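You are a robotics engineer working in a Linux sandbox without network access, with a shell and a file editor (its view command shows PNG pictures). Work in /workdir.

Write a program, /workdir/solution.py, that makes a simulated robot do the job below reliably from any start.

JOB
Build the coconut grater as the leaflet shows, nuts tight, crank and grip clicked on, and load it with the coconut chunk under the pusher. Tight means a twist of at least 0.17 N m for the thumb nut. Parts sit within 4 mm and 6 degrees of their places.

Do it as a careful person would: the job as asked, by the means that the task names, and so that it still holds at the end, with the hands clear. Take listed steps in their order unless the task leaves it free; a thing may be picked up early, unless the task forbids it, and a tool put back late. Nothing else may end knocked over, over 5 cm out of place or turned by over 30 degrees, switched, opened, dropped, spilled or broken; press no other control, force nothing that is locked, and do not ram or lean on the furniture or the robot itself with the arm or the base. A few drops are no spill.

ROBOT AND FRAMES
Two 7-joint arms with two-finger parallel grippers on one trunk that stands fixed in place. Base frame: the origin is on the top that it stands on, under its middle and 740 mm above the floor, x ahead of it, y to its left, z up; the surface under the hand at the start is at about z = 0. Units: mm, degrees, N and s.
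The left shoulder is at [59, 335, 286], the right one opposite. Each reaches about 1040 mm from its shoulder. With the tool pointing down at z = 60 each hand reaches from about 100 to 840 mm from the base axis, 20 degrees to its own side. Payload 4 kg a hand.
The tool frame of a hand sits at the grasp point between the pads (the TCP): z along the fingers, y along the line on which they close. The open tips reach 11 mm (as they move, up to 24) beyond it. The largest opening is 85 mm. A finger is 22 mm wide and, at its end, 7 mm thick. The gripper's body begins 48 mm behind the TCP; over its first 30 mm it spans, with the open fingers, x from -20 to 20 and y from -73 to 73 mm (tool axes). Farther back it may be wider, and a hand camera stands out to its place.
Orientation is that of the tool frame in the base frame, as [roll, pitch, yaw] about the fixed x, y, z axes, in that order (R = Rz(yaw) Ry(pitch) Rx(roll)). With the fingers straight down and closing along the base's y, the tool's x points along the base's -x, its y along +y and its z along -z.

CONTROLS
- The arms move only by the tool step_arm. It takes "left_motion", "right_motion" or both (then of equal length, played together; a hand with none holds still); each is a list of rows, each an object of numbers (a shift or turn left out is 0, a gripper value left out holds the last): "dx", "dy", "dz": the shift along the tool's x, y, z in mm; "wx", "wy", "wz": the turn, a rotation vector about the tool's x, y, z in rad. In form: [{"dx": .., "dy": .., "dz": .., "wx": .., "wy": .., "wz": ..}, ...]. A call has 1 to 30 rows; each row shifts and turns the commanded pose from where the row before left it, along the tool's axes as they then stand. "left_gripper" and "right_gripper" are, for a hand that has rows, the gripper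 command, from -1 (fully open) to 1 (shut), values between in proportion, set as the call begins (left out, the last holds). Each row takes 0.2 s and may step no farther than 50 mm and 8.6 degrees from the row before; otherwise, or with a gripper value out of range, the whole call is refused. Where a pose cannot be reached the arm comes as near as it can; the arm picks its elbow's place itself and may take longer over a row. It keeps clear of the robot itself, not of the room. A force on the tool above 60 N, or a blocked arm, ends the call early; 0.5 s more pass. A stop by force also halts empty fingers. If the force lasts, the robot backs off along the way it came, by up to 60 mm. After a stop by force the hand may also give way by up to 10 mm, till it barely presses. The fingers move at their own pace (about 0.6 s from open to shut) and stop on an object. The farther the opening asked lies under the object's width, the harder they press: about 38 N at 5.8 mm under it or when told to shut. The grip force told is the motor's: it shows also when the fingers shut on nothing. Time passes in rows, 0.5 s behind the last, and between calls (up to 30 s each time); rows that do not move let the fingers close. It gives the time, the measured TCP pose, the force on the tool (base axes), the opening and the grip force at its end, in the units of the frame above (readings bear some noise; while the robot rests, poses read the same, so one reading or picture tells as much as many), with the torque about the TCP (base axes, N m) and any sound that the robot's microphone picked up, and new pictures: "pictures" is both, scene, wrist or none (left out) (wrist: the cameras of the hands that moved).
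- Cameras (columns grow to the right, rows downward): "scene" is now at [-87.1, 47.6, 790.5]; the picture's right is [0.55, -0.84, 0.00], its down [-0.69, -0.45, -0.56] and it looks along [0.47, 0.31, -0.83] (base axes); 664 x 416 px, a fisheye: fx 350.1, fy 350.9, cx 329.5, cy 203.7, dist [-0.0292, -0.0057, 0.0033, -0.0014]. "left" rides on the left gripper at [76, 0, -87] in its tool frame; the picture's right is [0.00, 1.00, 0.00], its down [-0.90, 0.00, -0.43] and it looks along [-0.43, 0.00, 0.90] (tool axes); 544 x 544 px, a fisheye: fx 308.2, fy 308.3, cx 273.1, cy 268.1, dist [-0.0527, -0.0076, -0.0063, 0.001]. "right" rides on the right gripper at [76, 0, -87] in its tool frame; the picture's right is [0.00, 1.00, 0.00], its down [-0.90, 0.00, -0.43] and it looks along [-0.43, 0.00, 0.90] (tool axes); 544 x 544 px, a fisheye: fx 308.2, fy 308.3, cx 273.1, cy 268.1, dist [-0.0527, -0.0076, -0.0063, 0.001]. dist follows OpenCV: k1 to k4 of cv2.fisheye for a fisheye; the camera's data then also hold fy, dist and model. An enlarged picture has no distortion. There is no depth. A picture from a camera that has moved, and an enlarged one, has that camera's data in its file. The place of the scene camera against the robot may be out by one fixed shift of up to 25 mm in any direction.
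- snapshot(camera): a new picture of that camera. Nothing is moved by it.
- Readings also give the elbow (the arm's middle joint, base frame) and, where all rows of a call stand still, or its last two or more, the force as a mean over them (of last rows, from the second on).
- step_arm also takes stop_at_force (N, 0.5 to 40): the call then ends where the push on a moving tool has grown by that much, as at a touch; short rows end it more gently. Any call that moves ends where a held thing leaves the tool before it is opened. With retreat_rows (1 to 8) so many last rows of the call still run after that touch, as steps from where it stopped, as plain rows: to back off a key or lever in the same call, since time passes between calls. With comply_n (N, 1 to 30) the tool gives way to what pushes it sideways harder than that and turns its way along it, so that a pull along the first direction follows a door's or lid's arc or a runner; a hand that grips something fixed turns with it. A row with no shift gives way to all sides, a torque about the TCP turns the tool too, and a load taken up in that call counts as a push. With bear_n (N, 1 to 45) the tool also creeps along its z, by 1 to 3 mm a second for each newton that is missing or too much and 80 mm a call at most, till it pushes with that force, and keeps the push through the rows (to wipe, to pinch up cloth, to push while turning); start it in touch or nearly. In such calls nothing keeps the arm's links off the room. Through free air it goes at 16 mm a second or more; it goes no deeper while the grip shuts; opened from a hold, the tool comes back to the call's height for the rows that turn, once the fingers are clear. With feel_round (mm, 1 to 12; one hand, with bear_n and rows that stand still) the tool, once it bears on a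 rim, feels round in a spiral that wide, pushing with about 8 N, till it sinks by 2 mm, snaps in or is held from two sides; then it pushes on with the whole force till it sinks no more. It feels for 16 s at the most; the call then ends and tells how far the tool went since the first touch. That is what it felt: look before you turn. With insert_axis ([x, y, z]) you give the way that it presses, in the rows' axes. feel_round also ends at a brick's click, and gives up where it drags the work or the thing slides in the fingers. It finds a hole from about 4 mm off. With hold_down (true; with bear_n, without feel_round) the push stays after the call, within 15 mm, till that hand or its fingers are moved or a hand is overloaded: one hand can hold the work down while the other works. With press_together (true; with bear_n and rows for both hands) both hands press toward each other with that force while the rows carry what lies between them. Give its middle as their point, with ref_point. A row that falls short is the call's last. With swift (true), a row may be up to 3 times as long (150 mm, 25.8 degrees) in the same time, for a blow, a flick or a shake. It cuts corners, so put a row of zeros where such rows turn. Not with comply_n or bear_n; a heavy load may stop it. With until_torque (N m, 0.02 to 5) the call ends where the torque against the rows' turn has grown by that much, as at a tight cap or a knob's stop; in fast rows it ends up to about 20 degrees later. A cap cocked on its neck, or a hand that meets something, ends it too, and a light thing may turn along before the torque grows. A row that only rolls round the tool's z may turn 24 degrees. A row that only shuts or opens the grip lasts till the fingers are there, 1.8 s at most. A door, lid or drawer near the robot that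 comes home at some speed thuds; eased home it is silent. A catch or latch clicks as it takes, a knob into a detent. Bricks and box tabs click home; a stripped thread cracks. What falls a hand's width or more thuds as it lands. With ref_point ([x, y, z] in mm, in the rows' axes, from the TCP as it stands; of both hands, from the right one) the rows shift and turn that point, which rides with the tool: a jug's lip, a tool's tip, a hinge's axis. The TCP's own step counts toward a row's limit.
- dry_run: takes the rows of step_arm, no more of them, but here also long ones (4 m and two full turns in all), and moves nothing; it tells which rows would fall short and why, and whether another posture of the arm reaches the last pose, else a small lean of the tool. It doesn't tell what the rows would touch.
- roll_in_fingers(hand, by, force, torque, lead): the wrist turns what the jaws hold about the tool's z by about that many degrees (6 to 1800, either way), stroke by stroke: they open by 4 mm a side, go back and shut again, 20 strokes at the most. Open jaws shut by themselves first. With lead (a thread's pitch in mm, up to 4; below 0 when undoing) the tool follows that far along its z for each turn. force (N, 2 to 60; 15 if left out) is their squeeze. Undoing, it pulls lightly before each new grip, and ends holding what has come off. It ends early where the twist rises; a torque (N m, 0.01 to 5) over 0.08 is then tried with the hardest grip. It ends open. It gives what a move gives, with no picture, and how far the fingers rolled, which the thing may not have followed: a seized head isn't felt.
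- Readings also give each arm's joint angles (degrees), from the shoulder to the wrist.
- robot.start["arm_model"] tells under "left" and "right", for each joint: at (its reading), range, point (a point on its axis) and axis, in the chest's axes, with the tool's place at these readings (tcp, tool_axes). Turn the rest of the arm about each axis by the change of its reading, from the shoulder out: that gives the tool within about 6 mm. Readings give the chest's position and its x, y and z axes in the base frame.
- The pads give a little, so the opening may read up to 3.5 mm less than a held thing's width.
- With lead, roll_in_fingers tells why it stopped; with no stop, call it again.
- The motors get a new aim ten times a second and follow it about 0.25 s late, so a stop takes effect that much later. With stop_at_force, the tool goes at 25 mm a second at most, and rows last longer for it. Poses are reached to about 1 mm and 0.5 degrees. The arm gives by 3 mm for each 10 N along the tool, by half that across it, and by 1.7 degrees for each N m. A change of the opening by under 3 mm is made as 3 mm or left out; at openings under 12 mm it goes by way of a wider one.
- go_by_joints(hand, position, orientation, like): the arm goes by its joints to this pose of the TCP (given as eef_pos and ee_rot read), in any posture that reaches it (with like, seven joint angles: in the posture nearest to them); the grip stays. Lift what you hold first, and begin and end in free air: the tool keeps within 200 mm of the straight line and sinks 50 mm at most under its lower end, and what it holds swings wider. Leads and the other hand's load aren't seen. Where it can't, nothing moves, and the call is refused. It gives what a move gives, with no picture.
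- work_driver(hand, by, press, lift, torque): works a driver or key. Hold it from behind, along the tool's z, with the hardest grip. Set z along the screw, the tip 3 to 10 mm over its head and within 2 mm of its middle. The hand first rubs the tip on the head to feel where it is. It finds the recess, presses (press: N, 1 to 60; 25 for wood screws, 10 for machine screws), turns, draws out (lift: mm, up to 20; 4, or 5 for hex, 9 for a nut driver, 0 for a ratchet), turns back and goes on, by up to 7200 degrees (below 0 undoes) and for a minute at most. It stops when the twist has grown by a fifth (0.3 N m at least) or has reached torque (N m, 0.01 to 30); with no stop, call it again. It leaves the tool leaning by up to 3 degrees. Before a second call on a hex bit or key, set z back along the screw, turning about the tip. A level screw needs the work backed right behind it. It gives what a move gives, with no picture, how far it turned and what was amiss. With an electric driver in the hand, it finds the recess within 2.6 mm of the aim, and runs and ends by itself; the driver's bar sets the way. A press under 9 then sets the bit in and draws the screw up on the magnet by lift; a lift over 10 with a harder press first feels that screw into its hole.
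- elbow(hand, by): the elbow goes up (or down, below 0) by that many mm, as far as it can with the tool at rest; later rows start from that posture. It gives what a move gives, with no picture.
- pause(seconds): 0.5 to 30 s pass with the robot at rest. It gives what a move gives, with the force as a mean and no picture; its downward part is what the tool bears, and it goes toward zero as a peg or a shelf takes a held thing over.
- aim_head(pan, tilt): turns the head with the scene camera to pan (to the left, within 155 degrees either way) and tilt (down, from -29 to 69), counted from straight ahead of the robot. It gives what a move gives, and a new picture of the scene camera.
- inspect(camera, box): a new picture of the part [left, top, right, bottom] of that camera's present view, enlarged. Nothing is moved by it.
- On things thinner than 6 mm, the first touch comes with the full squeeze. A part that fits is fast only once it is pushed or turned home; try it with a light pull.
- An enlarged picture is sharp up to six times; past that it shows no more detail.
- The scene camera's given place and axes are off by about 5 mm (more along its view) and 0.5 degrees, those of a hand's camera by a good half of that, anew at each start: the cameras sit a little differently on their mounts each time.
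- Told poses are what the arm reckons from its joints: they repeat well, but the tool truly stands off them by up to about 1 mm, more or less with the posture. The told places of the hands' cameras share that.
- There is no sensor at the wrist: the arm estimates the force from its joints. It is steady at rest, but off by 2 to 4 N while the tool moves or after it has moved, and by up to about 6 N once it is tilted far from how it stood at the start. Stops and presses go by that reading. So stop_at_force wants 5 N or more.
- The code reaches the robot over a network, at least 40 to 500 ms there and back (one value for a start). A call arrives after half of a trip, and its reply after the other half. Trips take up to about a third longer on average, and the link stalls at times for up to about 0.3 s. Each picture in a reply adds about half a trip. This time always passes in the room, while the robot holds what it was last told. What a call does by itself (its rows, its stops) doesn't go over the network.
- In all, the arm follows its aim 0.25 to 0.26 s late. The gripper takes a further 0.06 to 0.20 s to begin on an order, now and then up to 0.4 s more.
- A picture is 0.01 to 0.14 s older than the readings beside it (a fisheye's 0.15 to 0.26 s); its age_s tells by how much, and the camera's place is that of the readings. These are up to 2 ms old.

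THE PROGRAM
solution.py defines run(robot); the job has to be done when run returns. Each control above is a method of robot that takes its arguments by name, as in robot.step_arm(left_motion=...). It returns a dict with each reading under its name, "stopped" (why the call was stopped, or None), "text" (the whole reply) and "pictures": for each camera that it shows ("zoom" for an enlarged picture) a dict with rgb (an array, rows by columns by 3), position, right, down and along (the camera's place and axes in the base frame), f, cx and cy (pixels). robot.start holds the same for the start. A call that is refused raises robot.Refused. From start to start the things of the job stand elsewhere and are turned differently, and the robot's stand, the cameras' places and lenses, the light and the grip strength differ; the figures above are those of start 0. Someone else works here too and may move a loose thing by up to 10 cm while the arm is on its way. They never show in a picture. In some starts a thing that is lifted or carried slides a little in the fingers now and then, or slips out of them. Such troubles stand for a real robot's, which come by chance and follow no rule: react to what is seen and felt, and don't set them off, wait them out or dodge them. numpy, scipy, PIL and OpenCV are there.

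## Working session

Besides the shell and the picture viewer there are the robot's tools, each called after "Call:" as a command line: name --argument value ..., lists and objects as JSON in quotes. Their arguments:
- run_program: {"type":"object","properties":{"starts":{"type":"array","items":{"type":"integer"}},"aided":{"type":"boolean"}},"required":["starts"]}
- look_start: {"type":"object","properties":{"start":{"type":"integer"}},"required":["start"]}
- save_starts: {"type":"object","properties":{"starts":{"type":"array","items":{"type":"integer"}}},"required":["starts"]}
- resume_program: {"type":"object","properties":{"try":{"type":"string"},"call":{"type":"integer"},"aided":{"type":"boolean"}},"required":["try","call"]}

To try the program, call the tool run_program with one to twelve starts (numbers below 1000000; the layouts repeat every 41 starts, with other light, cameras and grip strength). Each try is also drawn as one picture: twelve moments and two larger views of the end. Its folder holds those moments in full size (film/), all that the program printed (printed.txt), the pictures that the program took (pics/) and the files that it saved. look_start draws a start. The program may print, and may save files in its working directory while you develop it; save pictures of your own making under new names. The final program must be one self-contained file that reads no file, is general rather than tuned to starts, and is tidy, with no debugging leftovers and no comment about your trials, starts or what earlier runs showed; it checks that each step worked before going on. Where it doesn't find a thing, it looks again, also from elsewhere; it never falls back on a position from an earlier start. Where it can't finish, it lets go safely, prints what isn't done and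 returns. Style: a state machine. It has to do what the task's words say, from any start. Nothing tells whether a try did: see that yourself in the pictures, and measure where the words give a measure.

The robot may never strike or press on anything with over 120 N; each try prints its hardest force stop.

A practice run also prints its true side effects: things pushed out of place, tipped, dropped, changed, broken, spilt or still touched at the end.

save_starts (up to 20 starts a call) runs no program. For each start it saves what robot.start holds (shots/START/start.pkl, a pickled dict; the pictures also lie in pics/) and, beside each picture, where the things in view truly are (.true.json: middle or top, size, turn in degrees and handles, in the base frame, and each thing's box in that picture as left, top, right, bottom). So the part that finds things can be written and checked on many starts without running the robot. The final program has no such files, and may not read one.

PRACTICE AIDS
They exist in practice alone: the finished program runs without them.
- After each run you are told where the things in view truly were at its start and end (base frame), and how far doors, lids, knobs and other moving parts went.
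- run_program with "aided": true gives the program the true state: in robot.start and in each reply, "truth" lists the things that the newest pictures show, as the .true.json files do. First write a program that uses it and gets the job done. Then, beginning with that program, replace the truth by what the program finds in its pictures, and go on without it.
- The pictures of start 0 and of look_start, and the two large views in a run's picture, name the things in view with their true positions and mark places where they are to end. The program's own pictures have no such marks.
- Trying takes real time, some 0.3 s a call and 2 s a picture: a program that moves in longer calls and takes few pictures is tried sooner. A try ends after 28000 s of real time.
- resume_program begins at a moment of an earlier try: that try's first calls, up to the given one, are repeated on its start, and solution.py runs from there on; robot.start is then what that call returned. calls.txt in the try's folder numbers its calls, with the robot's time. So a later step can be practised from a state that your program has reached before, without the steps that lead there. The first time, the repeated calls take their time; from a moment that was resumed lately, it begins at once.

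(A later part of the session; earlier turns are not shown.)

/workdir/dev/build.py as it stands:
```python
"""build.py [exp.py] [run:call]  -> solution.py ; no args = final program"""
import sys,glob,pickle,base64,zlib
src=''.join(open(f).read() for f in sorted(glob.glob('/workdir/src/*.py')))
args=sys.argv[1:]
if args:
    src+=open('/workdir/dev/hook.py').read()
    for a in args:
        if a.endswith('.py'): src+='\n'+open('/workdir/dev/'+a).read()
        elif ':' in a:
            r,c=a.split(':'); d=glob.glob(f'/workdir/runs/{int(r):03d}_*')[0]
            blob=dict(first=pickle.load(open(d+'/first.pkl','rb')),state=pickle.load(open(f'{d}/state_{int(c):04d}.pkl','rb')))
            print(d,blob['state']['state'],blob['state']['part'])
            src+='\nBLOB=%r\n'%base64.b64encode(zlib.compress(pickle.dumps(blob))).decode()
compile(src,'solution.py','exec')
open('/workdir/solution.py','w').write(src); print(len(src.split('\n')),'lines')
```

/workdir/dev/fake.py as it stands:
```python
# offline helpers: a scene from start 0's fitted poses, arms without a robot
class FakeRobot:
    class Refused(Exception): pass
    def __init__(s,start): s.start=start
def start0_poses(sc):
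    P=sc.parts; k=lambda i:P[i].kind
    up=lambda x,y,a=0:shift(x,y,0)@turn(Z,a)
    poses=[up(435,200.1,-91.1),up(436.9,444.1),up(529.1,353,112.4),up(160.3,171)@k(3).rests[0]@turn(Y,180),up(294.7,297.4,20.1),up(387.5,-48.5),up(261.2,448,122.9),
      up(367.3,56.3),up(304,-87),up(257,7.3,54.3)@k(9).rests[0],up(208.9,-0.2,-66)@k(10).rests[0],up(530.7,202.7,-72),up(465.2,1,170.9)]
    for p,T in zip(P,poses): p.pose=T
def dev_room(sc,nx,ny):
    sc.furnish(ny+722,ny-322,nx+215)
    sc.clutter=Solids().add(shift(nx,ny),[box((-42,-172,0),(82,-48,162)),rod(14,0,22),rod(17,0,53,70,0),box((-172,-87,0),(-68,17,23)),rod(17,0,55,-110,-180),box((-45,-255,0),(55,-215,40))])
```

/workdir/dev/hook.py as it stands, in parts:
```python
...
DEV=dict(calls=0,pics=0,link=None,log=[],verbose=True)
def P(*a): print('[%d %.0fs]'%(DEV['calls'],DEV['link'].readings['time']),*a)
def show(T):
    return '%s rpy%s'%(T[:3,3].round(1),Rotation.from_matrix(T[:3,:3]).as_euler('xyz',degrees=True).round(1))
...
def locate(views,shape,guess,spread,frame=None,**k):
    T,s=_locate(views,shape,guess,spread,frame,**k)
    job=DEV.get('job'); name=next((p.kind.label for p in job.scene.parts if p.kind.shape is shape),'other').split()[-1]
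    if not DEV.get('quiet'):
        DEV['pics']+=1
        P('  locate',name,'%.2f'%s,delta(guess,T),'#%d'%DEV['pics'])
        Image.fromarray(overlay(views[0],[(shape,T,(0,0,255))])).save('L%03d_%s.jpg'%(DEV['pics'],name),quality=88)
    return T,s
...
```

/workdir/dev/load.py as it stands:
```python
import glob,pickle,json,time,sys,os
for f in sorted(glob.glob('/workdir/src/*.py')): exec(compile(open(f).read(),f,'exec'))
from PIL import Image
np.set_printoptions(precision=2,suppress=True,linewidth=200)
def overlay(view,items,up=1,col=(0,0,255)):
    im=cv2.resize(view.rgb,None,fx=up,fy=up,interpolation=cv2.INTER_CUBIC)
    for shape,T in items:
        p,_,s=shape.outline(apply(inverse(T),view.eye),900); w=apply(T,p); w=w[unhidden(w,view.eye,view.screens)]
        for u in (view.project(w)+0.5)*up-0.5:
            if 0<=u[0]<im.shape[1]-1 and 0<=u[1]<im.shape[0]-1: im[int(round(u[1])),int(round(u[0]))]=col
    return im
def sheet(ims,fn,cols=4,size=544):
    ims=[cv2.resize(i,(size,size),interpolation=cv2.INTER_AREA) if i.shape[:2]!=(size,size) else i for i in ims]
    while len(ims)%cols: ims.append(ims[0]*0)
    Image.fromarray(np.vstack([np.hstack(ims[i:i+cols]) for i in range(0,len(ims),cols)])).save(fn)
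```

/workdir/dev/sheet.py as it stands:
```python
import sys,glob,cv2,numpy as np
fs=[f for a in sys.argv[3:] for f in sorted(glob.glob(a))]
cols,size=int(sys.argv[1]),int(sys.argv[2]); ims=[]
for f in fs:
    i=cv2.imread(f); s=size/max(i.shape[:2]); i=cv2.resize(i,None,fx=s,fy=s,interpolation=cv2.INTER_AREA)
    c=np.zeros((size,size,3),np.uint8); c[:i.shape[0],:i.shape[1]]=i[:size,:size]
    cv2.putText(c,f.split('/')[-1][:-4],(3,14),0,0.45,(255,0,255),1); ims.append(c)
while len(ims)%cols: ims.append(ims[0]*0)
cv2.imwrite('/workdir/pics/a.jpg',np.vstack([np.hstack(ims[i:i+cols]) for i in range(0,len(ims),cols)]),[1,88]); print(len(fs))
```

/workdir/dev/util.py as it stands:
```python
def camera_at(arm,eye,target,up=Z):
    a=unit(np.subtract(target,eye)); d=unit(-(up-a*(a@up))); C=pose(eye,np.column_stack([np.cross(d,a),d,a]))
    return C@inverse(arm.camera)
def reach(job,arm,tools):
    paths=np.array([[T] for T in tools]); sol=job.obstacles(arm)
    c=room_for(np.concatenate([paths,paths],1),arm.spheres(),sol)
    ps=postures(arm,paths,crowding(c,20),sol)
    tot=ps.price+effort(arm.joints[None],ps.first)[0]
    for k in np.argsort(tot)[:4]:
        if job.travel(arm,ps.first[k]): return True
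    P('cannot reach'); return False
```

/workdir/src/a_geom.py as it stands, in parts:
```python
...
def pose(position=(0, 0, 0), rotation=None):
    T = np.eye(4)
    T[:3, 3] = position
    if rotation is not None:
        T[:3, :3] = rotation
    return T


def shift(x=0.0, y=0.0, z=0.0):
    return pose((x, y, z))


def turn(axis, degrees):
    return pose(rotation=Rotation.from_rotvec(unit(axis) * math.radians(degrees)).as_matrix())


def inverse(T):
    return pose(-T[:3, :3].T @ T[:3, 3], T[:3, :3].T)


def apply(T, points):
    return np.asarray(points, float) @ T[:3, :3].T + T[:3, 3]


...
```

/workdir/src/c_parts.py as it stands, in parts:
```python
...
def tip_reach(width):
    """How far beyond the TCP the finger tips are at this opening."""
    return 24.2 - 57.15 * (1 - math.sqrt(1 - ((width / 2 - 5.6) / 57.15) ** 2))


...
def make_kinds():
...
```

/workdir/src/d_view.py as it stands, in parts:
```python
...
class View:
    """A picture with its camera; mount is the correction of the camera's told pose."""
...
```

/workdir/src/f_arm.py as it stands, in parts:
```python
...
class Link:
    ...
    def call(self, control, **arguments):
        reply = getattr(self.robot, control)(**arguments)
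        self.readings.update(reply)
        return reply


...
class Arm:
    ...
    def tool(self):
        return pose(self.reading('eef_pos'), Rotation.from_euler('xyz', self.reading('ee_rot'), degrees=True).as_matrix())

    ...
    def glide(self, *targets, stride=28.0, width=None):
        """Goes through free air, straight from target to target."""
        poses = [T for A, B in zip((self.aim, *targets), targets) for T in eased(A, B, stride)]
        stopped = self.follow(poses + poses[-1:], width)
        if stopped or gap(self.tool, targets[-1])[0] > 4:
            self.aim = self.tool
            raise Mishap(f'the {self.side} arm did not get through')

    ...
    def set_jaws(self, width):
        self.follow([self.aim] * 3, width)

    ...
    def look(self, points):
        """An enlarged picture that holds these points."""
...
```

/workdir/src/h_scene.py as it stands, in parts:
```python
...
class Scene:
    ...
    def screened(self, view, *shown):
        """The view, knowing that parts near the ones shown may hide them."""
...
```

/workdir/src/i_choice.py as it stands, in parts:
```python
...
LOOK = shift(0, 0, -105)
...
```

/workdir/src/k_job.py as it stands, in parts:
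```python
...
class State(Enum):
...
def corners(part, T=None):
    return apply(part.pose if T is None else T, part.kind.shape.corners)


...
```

View /workdir/pics/a.jpg

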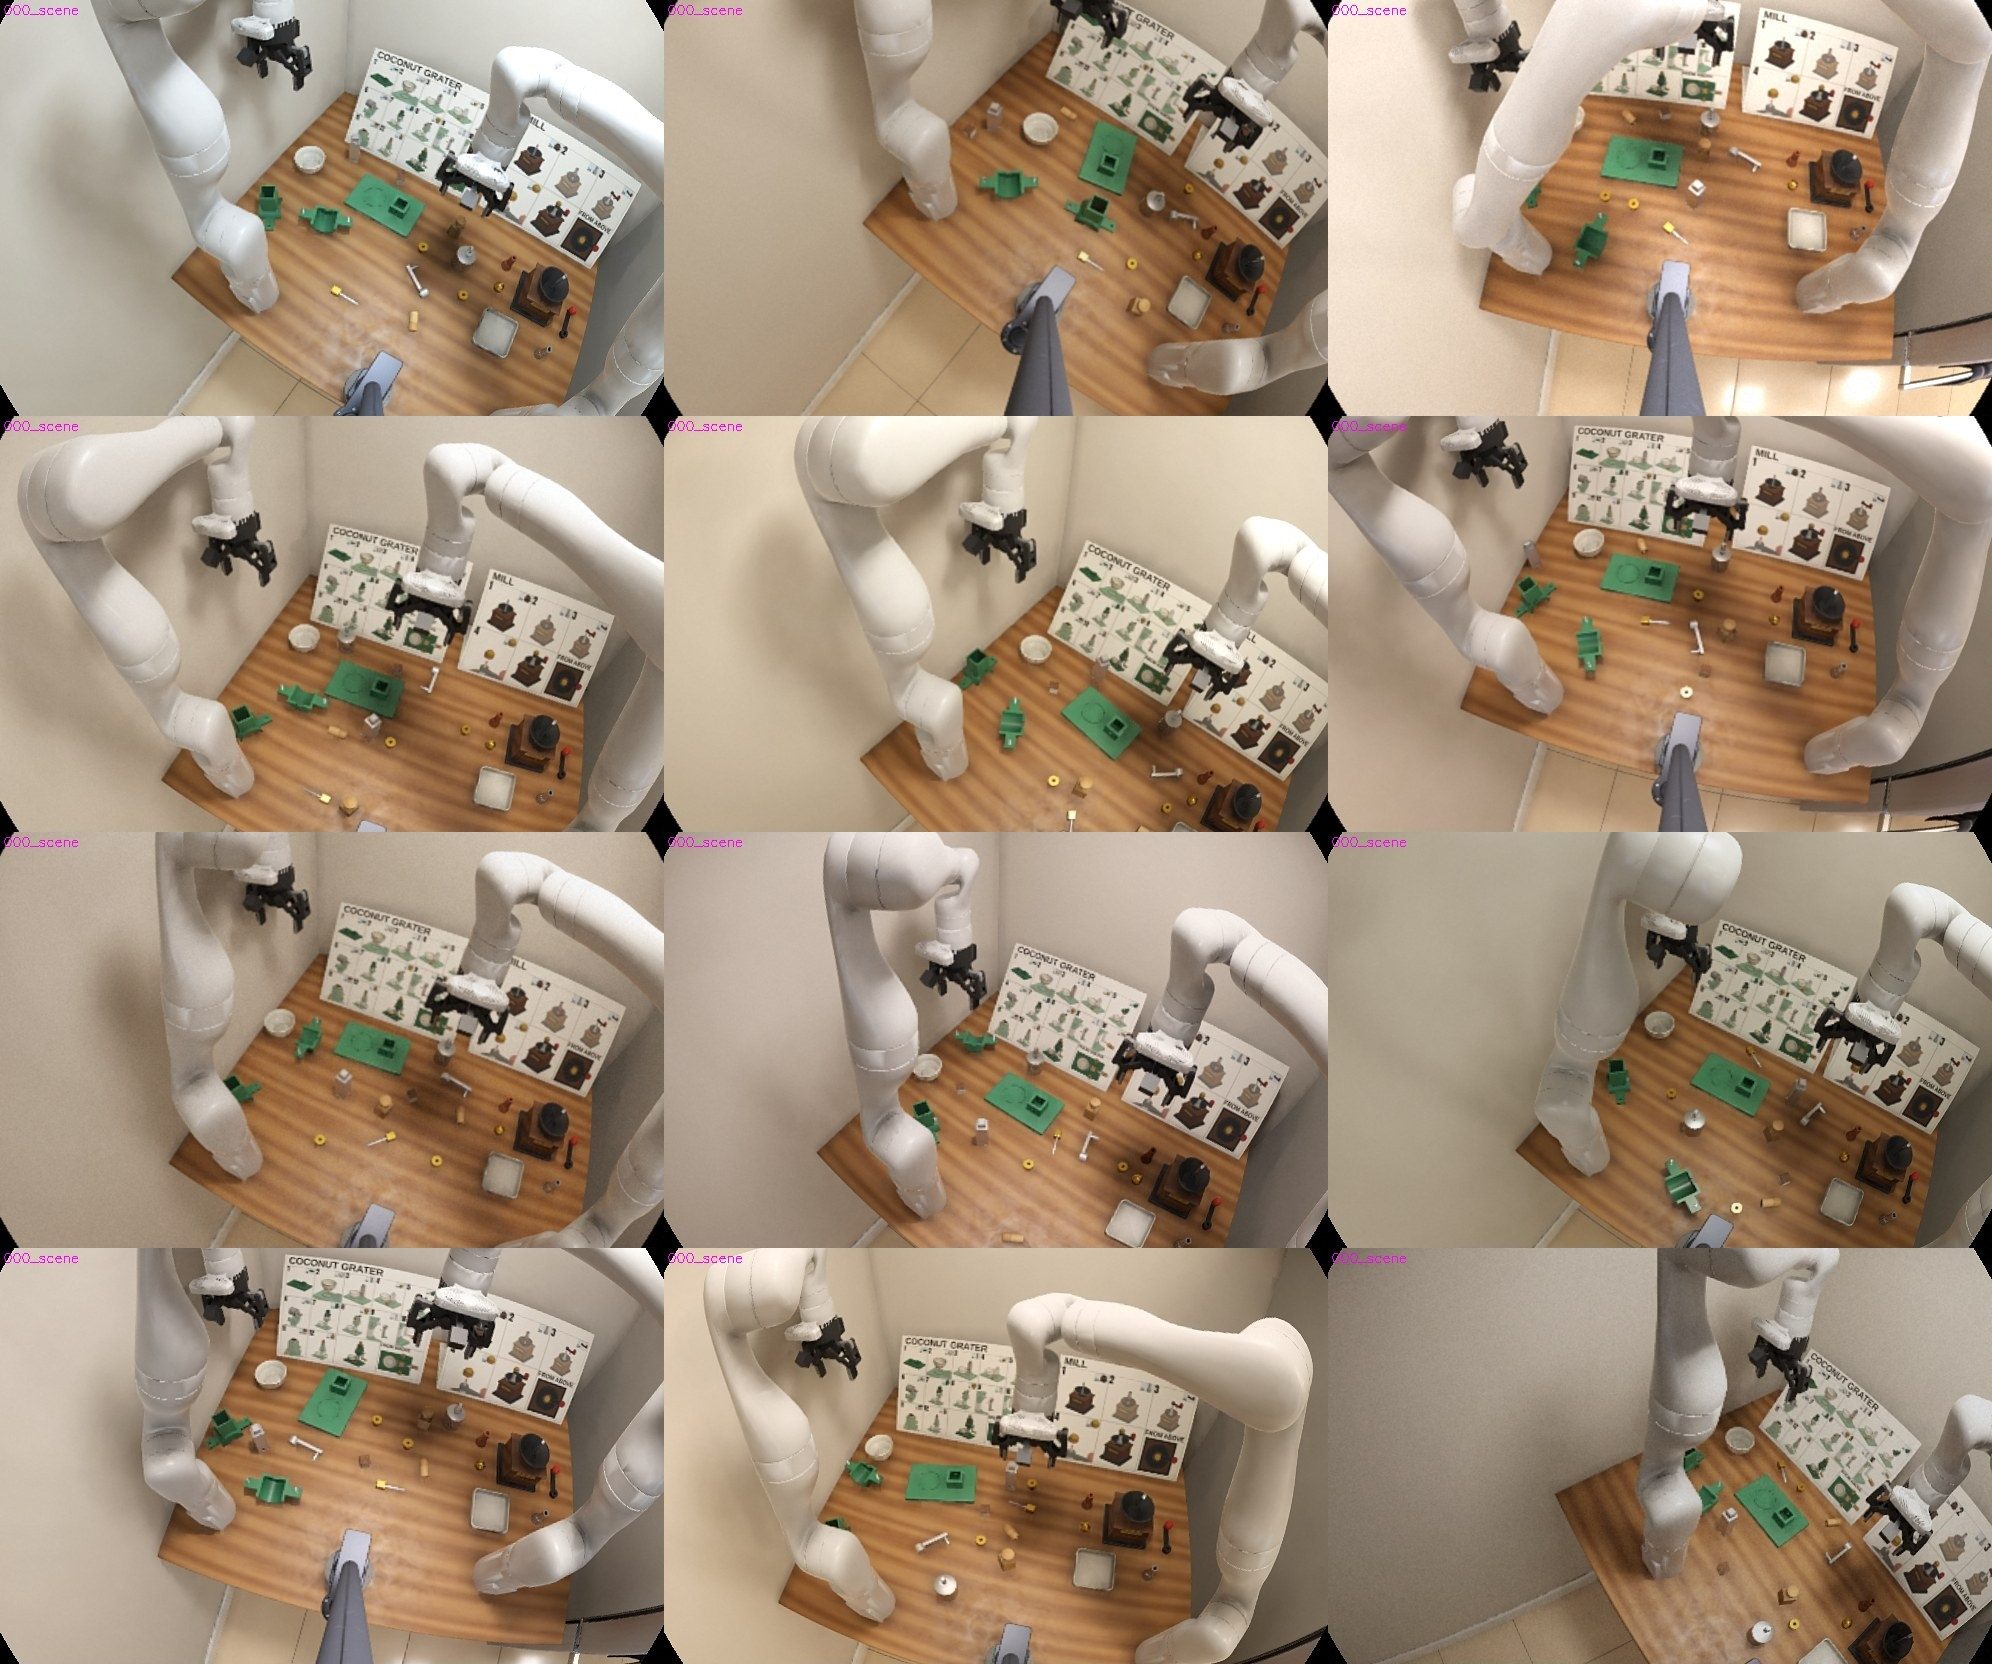

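```bash
cd /workdir && tail -5 runs/029_start0/calls.txt | cut -c1-250; cat runs/029_start0/printed.txt | cut -c1-330; ls runs/027_start0/*.pkl runs/028_start0/*.pkl; python3 dev/sheet.py 2 900 runs/029_start0/S361_back.jpg 'runs/029_start0/film/*1[12]*'; ls runs/029_start0/film
```

```text
378 729.6 s step_arm
379 729.7 s snapshot
380 732.6 s step_arm
381 732.7 s snapshot
382 732.9 s inspect
[344 720s] 1 depth 8.6 [  0.5 -14.8   8.2] [-179.3   14.3  -93.3] [('base', [435.0, 199.0, 23.0], -91.0, 0), ('adle', [434.0, 167.0, 137.0], -93.0, 5), ('drum', [433.0, 158.0, 152.0], 155.0, 86), ('rank', [463.0, 106.0, 154.0], -4.0, 86)]
[346 721s] 2 depth 9.8 [  1.2 -16.8   9.5] [-179.2   14.1  -93.4] [('base', [435.0, 200.0, 23.0], -91.0, 0), ('adle', [434.0, 168.0, 137.0], -92.0, 7), ('drum', [433.0, 159.0, 153.0], 149.0, 85), ('rank', [464.0, 108.0, 155.0], -3.0, 85)]
[348 723s] 3 depth 11.5 [  1.3 -18.7  11. ] [-179.    13.9  -93.5] [('base', [435.0, 200.0, 23.0], -91.0, 0), ('adle', [434.0, 168.0, 137.0], -92.0, 8), ('drum', [433.0, 160.0, 153.0], 144.0, 84), ('rank', [464.0, 109.0, 156.0], -3.0, 84)]
[349 724s]   step left 3 {} pos [430.3, 103.7, 172.6] F [1.2, -20.6, 12.3] w 23.9 37.1 ['heard: snap']
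[350 724s] 4 depth 13.2 [  1.2 -20.6  12.3] [-179.    13.8  -93.6] [('base', [435.0, 200.0, 23.0], -91.0, 0), ('adle', [434.0, 169.0, 137.0], -92.0, 9), ('drum', [433.0, 160.0, 154.0], 140.0, 83), ('rank', [464.0, 111.0, 157.0], -2.0, 83)]
[352 726s] 5 depth 14.5 [  0.7 -22.7  14.1] [-178.9   13.6  -93.7] [('base', [435.0, 200.0, 23.0], -91.0, 0), ('adle', [434.0, 169.0, 137.0], -91.0, 9), ('drum', [433.0, 161.0, 154.0], 136.0, 82), ('rank', [465.0, 112.0, 158.0], -2.0, 82)]
[354 727s] 6 depth 15.5 [  0.7 -24.7  15.5] [-178.8   13.4  -93.8] [('base', [435.0, 200.0, 23.0], -91.0, 0), ('adle', [434.0, 170.0, 138.0], -91.0, 10), ('drum', [433.0, 162.0, 154.0], 133.0, 81), ('rank', [465.0, 113.0, 159.0], -2.0, 81)]
[356 728s] 7 depth 16.6 [  0.1 -27.3  16.5] [-178.7   13.2  -94. ] [('base', [435.0, 200.0, 23.0], -91.0, 0), ('adle', [434.0, 170.0, 138.0], -91.0, 11), ('drum', [433.0, 163.0, 154.0], 130.0, 80), ('rank', [465.0, 114.0, 160.0], -2.0, 80)]
[358 730s] 8 depth 17.5 [  0.1 -30.4  18.5] [-178.6   13.   -94.1] [('base', [435.0, 200.0, 23.0], -91.0, 0), ('adle', [434.0, 171.0, 138.0], -91.0, 12), ('drum', [434.0, 164.0, 154.0], 127.0, 79), ('rank', [465.0, 115.0, 160.0], -2.0, 79)]
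[360 733s] back depth -0.9 [-0.7  3.  -0.6] [-179.9   15.3  -93. ] [('base', [435.0, 200.0, 23.0], -91.0, 0), ('adle', [432.0, 160.0, 136.0], -91.0, 1), ('drum', [431.0, 147.0, 151.0], 176.0, 90), ('rank', [463.0, 98.0, 147.0], -1.0, 90)]
[361 733s] end; cpu 0 s
runs/027_start0/first.pkl
runs/027_start0/state_0237.pkl
runs/027_start0/state_0238.pkl
runs/027_start0/state_0244.pkl
runs/027_start0/state_0246.pkl
runs/027_start0/state_0247.pkl
runs/027_start0/state_0328.pkl
runs/027_start0/state_0331.pkl
runs/027_start0/state_0332.pkl
runs/027_start0/state_0334.pkl
runs/027_start0/state_0340.pkl
runs/027_start0/state_0341.pkl
runs/027_start0/state_0342.pkl
runs/028_start0/first.pkl
2
00_702s.png
01_719s.png
02_720s.png
03_722s.png
04_723s.png
05_724s.png
06_726s.png
07_727s.png
08_728s.png
09_730s.png
10_733s.png
11_733s.png
```

View /workdir/runs/029_start0/film.png

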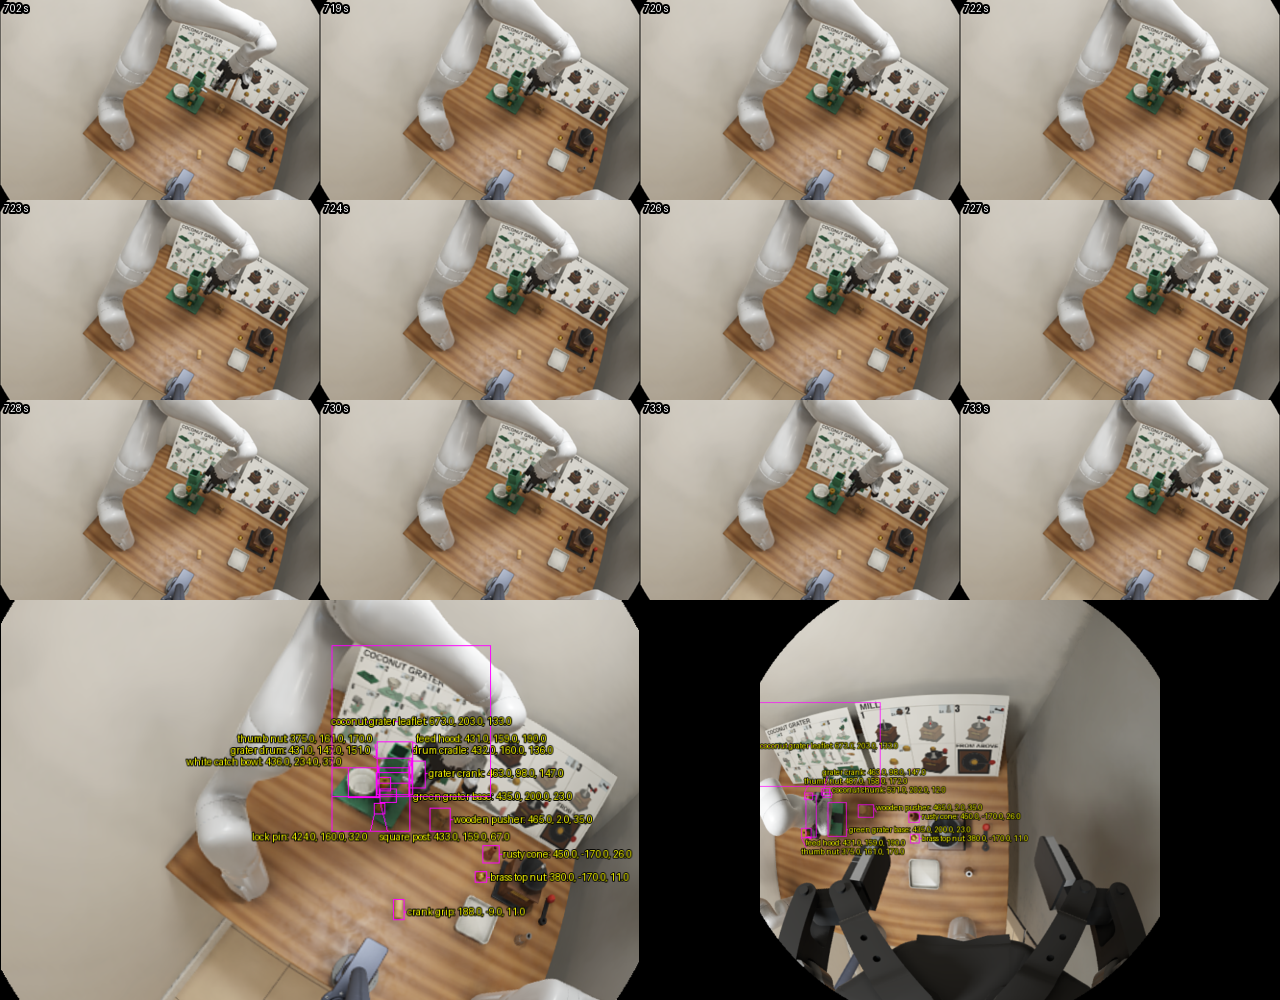

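```bash
cd /workdir && cat > dev/e12.py <<'EOF'
DEV['stop']=lambda job,st: job.part is job.scene.parts[10] and st is State.APPROACH
def tr(job,*names):
    return [(t['name'][-4:],t.get('centre'),t.get('yaw'),t.get('tilt')) for t in job.link.readings.get('truth',[]) if any(n in t['name'] for n in names) and t['centre'][2]>20]
def snap(arm,name,pts=None,cam=None):
    v=arm.look(apply(arm.tool,[(-15,-25,0),(15,25,0),(0,0,70),(20,0,60)]) if pts is None else pts); Image.fromarray(v.rgb).save('S%03d_%s.jpg'%(DEV['calls'],name),quality=90); return v
class DevJob(Job):
    def resumed(self,st):
        DEV['verbose']=False; DEV['calls']=382
        part,arm=self.part,self.arm; arm.aim=arm.tool
        def note(name):
            r=self.link.call('snapshot',camera='scene')
            P(name,arm.force,tr(self,'crank','drum','base'))
        part.pose=arm.tool@self.held
        arm.set_jaws(45); note('open')
        self.held,arm.load=None,np.zeros((0,4))
        self.link.call('pause',seconds=2); note('2s')
        arm.glide(arm.aim@LOOK); note('up')
        self.link.call('pause',seconds=3); note('3s')
        v=snap(arm,'all',[*corners(part),*corners(part.host),*apply(part.pose,[(0,70,0),(0,-70,0)])])
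        pickle.dump((v,part.pose,part.host.pose),open('v.pkl','wb'))
        part.fitted=True
        return State.CHOOSE
EOF
python3 dev/build.py fake.py util.py e12.py 27:342
```

```text
/workdir/runs/027_start0 INSERT 9
1549 lines
```

Call:
resume_program --try "runs/029_start0" --call 382 --aided true

```text
start 0: the program ran to its end; ended at 744 s after 9 calls; force stops 0; side effects: none; picture: runs/030_start0/film.png
truly, at the start (base frame, mm): green grater base middle [435.0, 199.0, 23.0], turned -91.0 degrees; white catch bowl middle [437.0, 444.0, 21.0], turned -155.0 degrees; square post middle [529.0, 353.0, 51.0], turned 112.0 degrees; lock pin middle [160.0, 156.0, 9.0], turned 180.0 degrees; drum cradle middle [295.0, 297.0, 35.0], turned 20.0 degrees; grater drum middle [388.0, -48.0, 46.0], turned 17.0 degrees; feed hood middle [261.0, 448.0, 39.0], turned 123.0 degrees; coconut chunk middle [531.0, 202.0, 12.0], turned -72.0 degrees; wooden pusher middle [465.0, 2.0, 35.0], turned 171.0 degrees; thumb nut middle [304.0, -87.0, 12.0], turned -47.0 degrees; thumb nut middle [367.0, 57.0, 12.0], turned -145.0 degrees; grater crank middle [289.0, 26.0, 11.0], turned 54.0 degrees; crank grip middle [188.0, -9.0, 11.0], turned 24.0 degrees; brass top nut middle [380.0, -170.0, 11.0], turned -90.0 degrees; rusty cone middle [450.0, -170.0, 26.0], turned -90.0 degrees; scrap tin middle [260.0, -205.0, 11.0], turned -90.0 degrees
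truly, at the end (base frame, mm): green grater base middle [435.0, 200.0, 23.0], turned -91.0 degrees; white catch bowl middle [436.0, 234.0, 37.0], turned -6.0 degrees; square post middle [434.0, 159.0, 67.0], turned 89.0 degrees; lock pin middle [424.0, 160.0, 32.0], turned -92.0 degrees; drum cradle middle [434.0, 160.0, 136.0], turned -91.0 degrees; grater drum middle [434.0, 146.0, 150.0], turned -1.0 degrees; feed hood middle [434.0, 159.0, 190.0], turned -91.0 degrees; coconut chunk middle [531.0, 202.0, 12.0], turned -72.0 degrees; wooden pusher middle [465.0, 2.0, 35.0], turned 171.0 degrees; thumb nut middle [378.0, 161.0, 171.0], turned 158.0 degrees; grater crank middle [431.0, 98.0, 117.0], turned 177.0 degrees; crank grip middle [188.0, -9.0, 11.0], turned 24.0 degrees; coconut grater leaflet middle [673.0, 203.0, 133.0], turned -90.0 degrees; rusty cone middle [450.0, -170.0, 26.0], turned -90.0 degrees; brass top nut middle [380.0, -170.0, 11.0], turned -90.0 degrees; scrap tin middle [260.0, -205.0, 11.0], turned -90.0 degrees
[384 734s] open [-0.8  2.8  0.8] [('base', [435.0, 200.0, 23.0], -91.0, 0), ('adle', [434.0, 160.0, 136.0], -91.0, 0), ('drum', [434.0, 146.0, 150.0], -1.0, 90), ('rank', [431.0, 98.0, 117.0], 177.0, 90)]
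[385 737s]    pause {'seconds': 2} pos [429.1, 89.6, 163.5] [-179.9, 15.2, -92.9] F [-0.7, 2.9, 0.8] w 44.9 []
[386 737s] 2s [-0.7  2.9  0.8] [('base', [435.0, 200.0, 23.0], -91.0, 0), ('adle', [434.0, 160.0, 136.0], -91.0, 0), ('drum', [434.0, 146.0, 150.0], -1.0, 90), ('rank', [431.0, 98.0, 117.0], 177.0, 90)]
[388 739s] up [-0.9  3.  -0.4] [('base', [435.0, 200.0, 23.0], -91.0, 0), ('adle', [434.0, 160.0, 136.0], -91.0, 0), ('drum', [434.0, 146.0, 150.0], -1.0, 90), ('rank', [431.0, 98.0, 117.0], 177.0, 90)]
[389 743s]    pause {'seconds': 3} pos [427.0, 62.5, 264.7] [-179.9, 15.2, -92.9] F [-0.9, 2.9, -0.3] w 44.9 []
[390 743s] 3s [-0.9  2.9 -0.3] [('base', [435.0, 200.0, 23.0], -91.0, 0), ('adle', [434.0, 160.0, 136.0], -91.0, 0), ('drum', [434.0, 146.0, 150.0], -1.0, 90), ('rank', [431.0, 98.0, 117.0], 177.0, 90)]
Traceback (most recent call last):
  File "solution.py", line 1493, in run
    if hasattr(job,'resumed'): st=job.resumed(st) or st
                                  ~~~~~~~~~~~^^^^
  File "solution.py", line 1544, in resumed
    pickle.dump((v,part.pose,part.host.pose),open('v.pkl','wb'))
    ~~~~~~~~~~~^^^^^^^^^^^^^^^^^^^^^^^^^^^^^^^^^^^^^^^^^^^^^^^^^
_pickle.PicklingError: Can't pickle <class '<run_path>.View'>: import of module '<run_path>' failed

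[391 743s] end; cpu 0 s
```

View /workdir/runs/030_start0/S391_all.jpg

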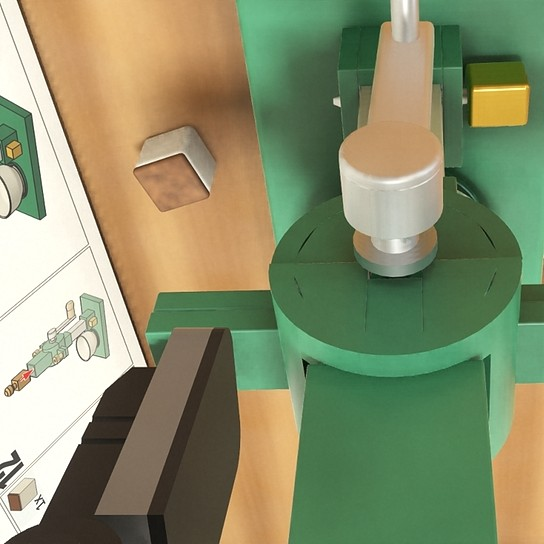

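```bash
cd /workdir && ls runs/030_start0/pics; cat runs/030_start0/pics/*zoom*.json | head -c 1500; python3 dev/sheet.py 1 2000 pics/leaf2.png
```

```text
445_zoom.json
445_zoom.png
447_scene.json
447_scene.png
449_scene.json
449_scene.png
451_scene.json
451_scene.png
453_scene.json
453_scene.png
454_zoom.json
454_zoom.png
{"position": [424.0, -6.5, 227.0], "right": [-0.9987, 0.052, -0.0019], "down": [0.0382, 0.756, 0.6535], "along": [0.0354, 0.6525, -0.7569], "f": 949.1, "cx": 270.3, "cy": 131.4, "age_s": 0.207}{"position": [422.6, -33.7, 328.1], "right": [-0.9987, 0.0516, -0.0021], "down": [0.0377, 0.7563, 0.6531], "along": [0.0354, 0.6521, -0.7573], "f": 949.1, "cx": 407.3, "cy": 227.5, "age_s": 0.202}1
```

View /workdir/pics/leaf2.png

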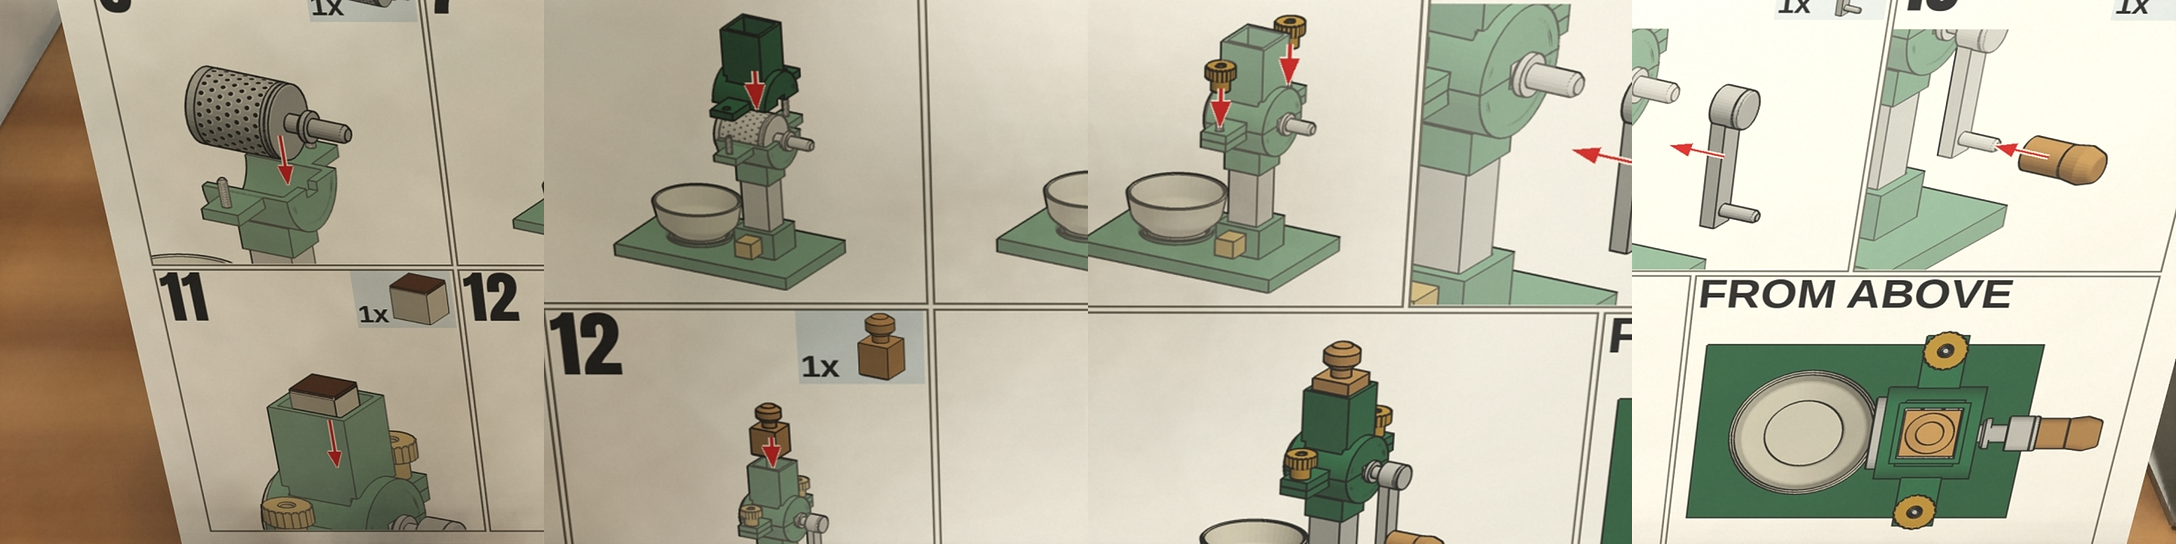

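```bash
cd /workdir
cat > dev/common.py <<'EOF'
def tr(job,*names):
    return [(t['name'][-4:],t.get('centre'),t.get('yaw'),t.get('tilt')) for t in job.link.readings.get('truth',[]) if any(n in t['name'] for n in names) and t['centre'][2]>20]
def snap(arm,name,pts=None,cam=None):
    v=arm.look(apply(arm.tool,[(-15,-25,0),(15,25,0),(0,0,70),(20,0,60)]) if pts is None else pts); Image.fromarray(v.rgb).save('S%03d_%s.jpg'%(DEV['calls'],name),quality=90)
    pickle.dump({k:x for k,x in vars(v).items() if k!='cache'},open('V%03d_%s.pkl'%(DEV['calls'],name),'wb')); return v
def note(job,name,*names):
    job.link.call('snapshot',camera='scene'); P(name,tr(job,*names))
EOF
cat > dev/e13.py <<'EOF'
DEV['stop']=lambda job,st: job.part is job.scene.parts[10] and st is State.INSERT
class DevJob(Job):
    def resumed(self,st):
        DEV['verbose']=False; DEV['calls']=391
        part,arm=self.part,self.arm; arm.aim=arm.tool
        self.held,arm.load=None,np.zeros((0,4))
        drum=part.host
        T=drum.pose@part.seat
        down=min(range(360),key=lambda a:(T@turn(Z,a))[2,0]); part.pose=T@turn(Z,down)
        P(show(drum.pose),show(part.pose))
        v=snap(arm,'crank',corners(part))
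        part.pose,s=locate([self.scene.screened(v,part)],part.kind.shape,part.pose,(1.5,1.5,2,1,1,6),part.pose)
        P(show(part.pose))
        part.fitted=True
        return State.CHOOSE
    def align(self):
        st=super().align(); snap(self.arm,'hover',[*corners(self.part),*corners(self.part.host)]); P(show(self.part.host.pose),show(self.held),show(self.arm.tool)); return st
EOF
python3 dev/build.py fake.py util.py common.py e13.py 27:342
```

```text
/workdir/runs/027_start0 INSERT 9
1552 lines
```

Call:
resume_program --try "runs/030_start0" --call 391 --aided true

```text
start 0: the program ran to its end; ended at 760 s after 11 calls; force stops 0; side effects: grater grip is still touched; picture: runs/031_start0/film.png
truly, at the start (base frame, mm): green grater base middle [435.0, 199.0, 23.0], turned -91.0 degrees; white catch bowl middle [437.0, 444.0, 21.0], turned -155.0 degrees; square post middle [529.0, 353.0, 51.0], turned 112.0 degrees; lock pin middle [160.0, 156.0, 9.0], turned 180.0 degrees; drum cradle middle [295.0, 297.0, 35.0], turned 20.0 degrees; grater drum middle [388.0, -48.0, 46.0], turned 17.0 degrees; feed hood middle [261.0, 448.0, 39.0], turned 123.0 degrees; coconut chunk middle [531.0, 202.0, 12.0], turned -72.0 degrees; wooden pusher middle [465.0, 2.0, 35.0], turned 171.0 degrees; thumb nut middle [304.0, -87.0, 12.0], turned -47.0 degrees; thumb nut middle [367.0, 57.0, 12.0], turned -145.0 degrees; grater crank middle [289.0, 26.0, 11.0], turned 54.0 degrees; crank grip middle [188.0, -9.0, 11.0], turned 24.0 degrees; brass top nut middle [380.0, -170.0, 11.0], turned -90.0 degrees; rusty cone middle [450.0, -170.0, 26.0], turned -90.0 degrees; scrap tin middle [260.0, -205.0, 11.0], turned -90.0 degrees
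truly, at the end (base frame, mm): green grater base middle [435.0, 200.0, 23.0], turned -91.0 degrees; white catch bowl middle [436.0, 234.0, 37.0], turned -6.0 degrees; square post middle [434.0, 159.0, 67.0], turned 89.0 degrees; lock pin middle [424.0, 160.0, 32.0], turned -92.0 degrees; drum cradle middle [434.0, 160.0, 136.0], turned -91.0 degrees; grater drum middle [434.0, 146.0, 150.0], turned -1.0 degrees; feed hood middle [434.0, 159.0, 190.0], turned -91.0 degrees; coconut chunk middle [531.0, 202.0, 12.0], turned -72.0 degrees; wooden pusher middle [465.0, 2.0, 35.0], turned 171.0 degrees; thumb nut middle [490.0, 159.0, 171.0], turned 39.0 degrees; thumb nut middle [378.0, 161.0, 171.0], turned 158.0 degrees; grater crank middle [431.0, 98.0, 117.0], turned 177.0 degrees; crank grip middle [417.0, 54.0, 132.0], turned -116.0 degrees; rusty cone middle [450.0, -170.0, 26.0], turned -90.0 degrees; brass top nut middle [380.0, -170.0, 11.0], turned -90.0 degrees; coconut grater leaflet middle [673.0, 203.0, 133.0], turned -90.0 degrees
[391 744s] [432.8 194.4 150.2] rpy[149.8  89.8  57.1] [429.1 116.  150. ] rpy[149.8  89.8  57.1]
[392 744s]   locate crank 0.79 d[ 3.5 -1.1  0.2] r[0.4 2.6 1.1] #1
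[392 744s] [432.6 114.9 150.2] rpy[-101.7   87.4  166.8]
[392 744s] CHOOSE crank
[392 744s] APPROACH crank grip
[393 747s] GRASP crank grip
[395 748s]   locate grip 0.85 d[ 1.2  2.3 -0.8] r[-0.  -0.   0.2] #2
[399 757s] CARRY crank grip
[400 760s] ALIGN crank grip
[401 760s]   locate grip 0.38 d[ 0.1  0.2 -0.4] r[-1.   0.  -0.2] #3
[401 760s]   locate crank 0.86 d[0.3 0.4 0.1] r[-0.   0.   0.1] #4
[402 760s] [432.8 115.3 150.3] rpy[-101.5   87.4  167. ] [-14.1  -0.2  20.8] rpy[-106.2   -0.1  -90.1] [409.4  58.7 161.7] rpy[-167.    15.2  -88.1]
[402 760s] INSERT crank grip
[402 760s] end; cpu 1 s
```

```bash
cd /workdir && python3 dev/sheet.py 3 544 'runs/031_start0/L*.jpg' 'runs/031_start0/S*.jpg'
```

```text
6
```

View /workdir/pics/a.jpg

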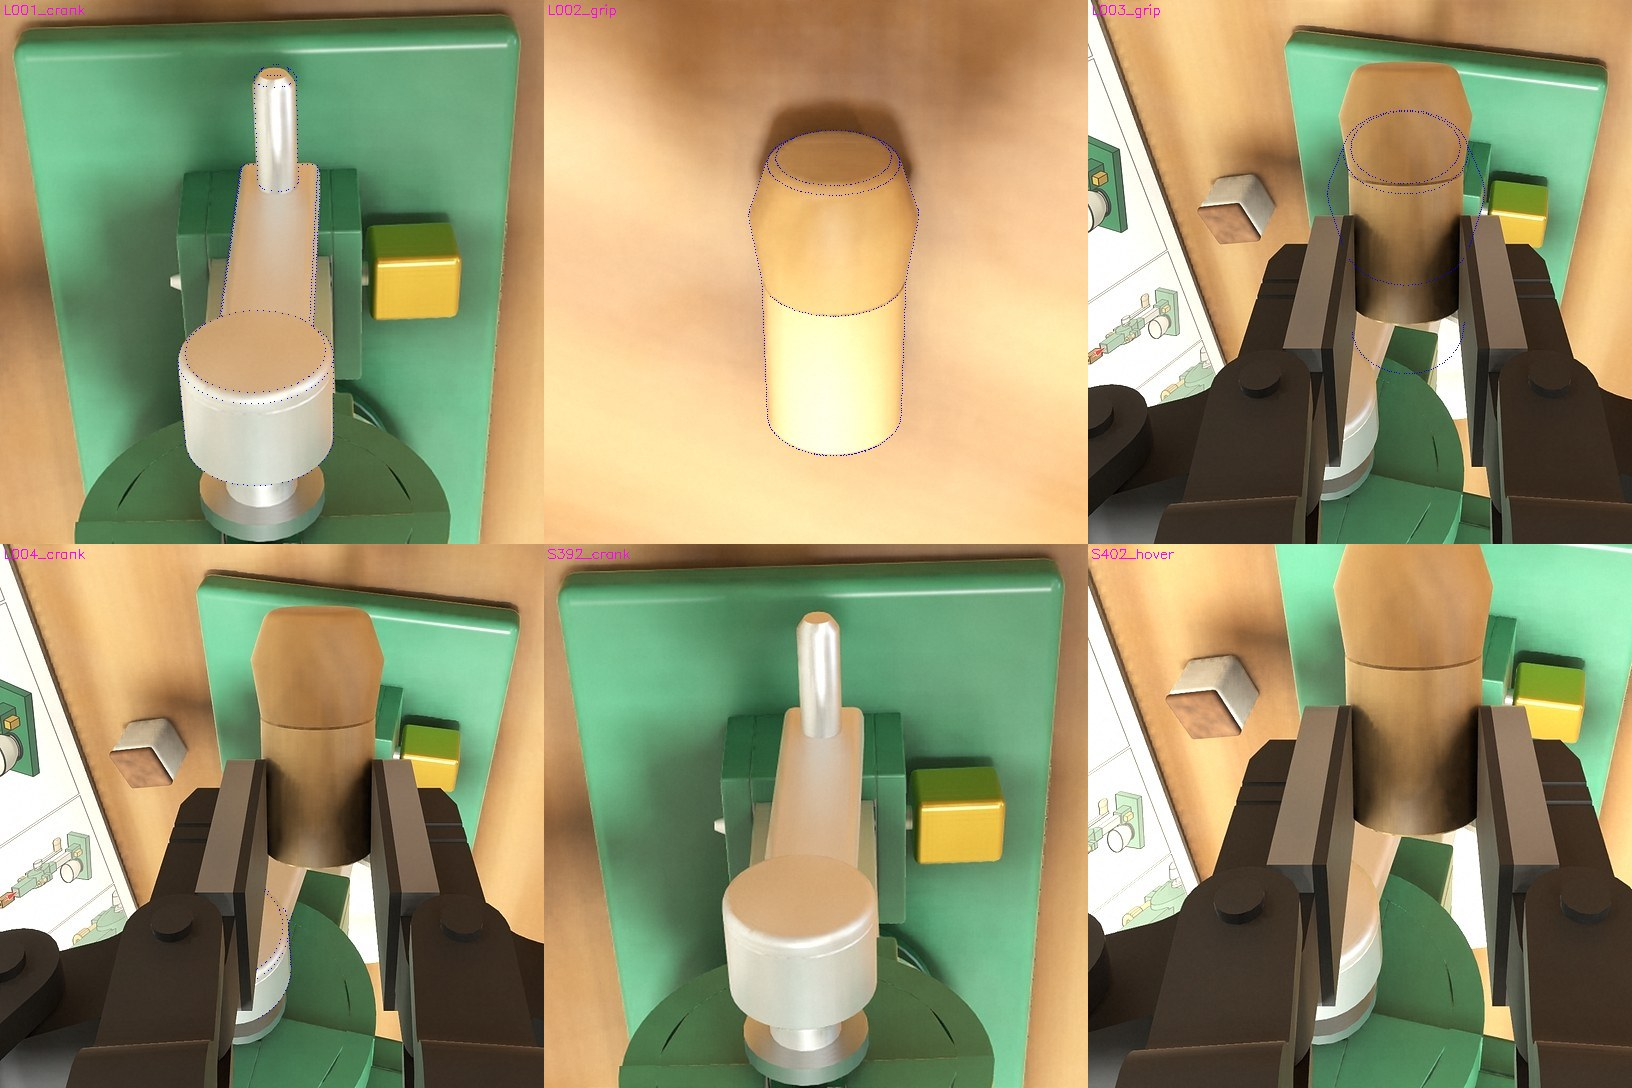

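```bash
cd /workdir && cat >> dev/load.py <<'EOF'
def loadview(fn):
    v=View.__new__(View); vars(v).update(pickle.load(open(fn,'rb'))); v.cache={}; return v
def show(T):
    return '%s rpy%s'%(T[:3,3].round(1),Rotation.from_matrix(T[:3,:3]).as_euler('xyz',degrees=True).round(1))
def rpy(p,a): return pose(p,Rotation.from_euler('xyz',a,degrees=True).as_matrix())
EOF
cat > dev/t13.py <<'EOF'
exec(open('/workdir/dev/load.py').read())
K=make_kinds(); v=loadview('runs/031_start0/V402_hover.pkl')
tool=rpy([409.4,58.7,161.7],[-167,15.2,-88.1]); held=rpy([-14.1,-0.2,20.8],[-106.2,-0.1,-90.1])
pinch=tool@shift(0,0,tip_reach(21)-8)
ims=[]
for a in (-30,-20,-10,0,10,20,30):
    g=pinch@turn(Y,a)@inverse(pinch)@tool@held
    T,s=locate([v],K['grip'].shape,g,(4,0.5,4,1,5,1),pinch)
    print(a,round(s,2),show(inverse(tool)@T),apply(T,[0,0,22.6]),T[:3,2],apply(inverse(tool)@T,[0,0,14.5]))
    ims.append(overlay(v,[(K['grip'].shape,T)]))
sheet(ims,'pics/a.jpg',4,400)
print(apply(held,[0,0,14.5]),tip_reach(21))
EOF
python3 dev/t13.py; grep -v truly runs/031_start0/calls.txt | tail -12; python3 - <<'EOF'
import json,glob
for f in sorted(glob.glob('/workdir/runs/031_start0/pics/*'))[-12:]: print(f)
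EOF
```

```text
-30 0.96 [-10.7  -0.4  24.5] rpy[-76.5  -0.  -90.2] [416.64  55.61 130.87] [ 0.09 -0.88 -0.47] [ 3.42 -0.42 27.85]
-20 0.97 [-10.8  -0.4  25.1] rpy[-78.6  -0.  -90.2] [416.59  55.54 131.05] [ 0.08 -0.89 -0.44] [ 3.37 -0.42 27.95]
-10 0.36 [-16.4  -0.4  19.7] rpy[-100.1   -0.1  -90. ] [413.35  57.17 145.42] [-0.01 -1.   -0.09] [-2.11 -0.36 17.17]
0 0.38 [-19.6  -0.2  19.8] rpy[-107.6   -0.1  -90.2] [412.57  60.21 149.07] [-0.03 -1.    0.04] [-5.77 -0.27 15.4 ]
10 0.44 [-8.2 -0.4 28. ] rpy[-118.     0.   -89.9] [413.94  51.95 142.32] [-0.08 -0.97  0.21] [ 4.59 -0.42 21.24]
20 0.42 [-14.3  -0.2  27.1] rpy[-129.9   -0.2  -90.2] [412.51  59.1  149.13] [-0.11 -0.91  0.4 ] [-3.21 -0.26 17.79]
30 0.51 [-9.8 -0.2 32.2] rpy[-137.9   -0.1  -90. ] [413.1   57.56 145.79] [-0.14 -0.84  0.52] [-0.05 -0.18 21.47]
[-0.18 -0.23 16.75] 23.989551280283195
391 743.6 s inspect
392 743.8 s inspect
393 746.8 s go_by_joints
394 748.1 s step_arm
395 748.2 s inspect
396 750.2 s step_arm
397 752.8 s step_arm
398 754.2 s step_arm
399 756.8 s step_arm
400 759.5 s go_by_joints
401 759.5 s inspect
402 759.9 s inspect
/workdir/runs/031_start0/pics/456_zoom.json
/workdir/runs/031_start0/pics/456_zoom.png
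/workdir/runs/031_start0/pics/457_zoom.json
/workdir/runs/031_start0/pics/457_zoom.png
/workdir/runs/031_start0/pics/460_zoom.json
/workdir/runs/031_start0/pics/460_zoom.png
/workdir/runs/031_start0/pics/466_zoom.json
/workdir/runs/031_start0/pics/466_zoom.png
/workdir/runs/031_start0/pics/467_zoom.json
/workdir/runs/031_start0/pics/467_zoom.png
```

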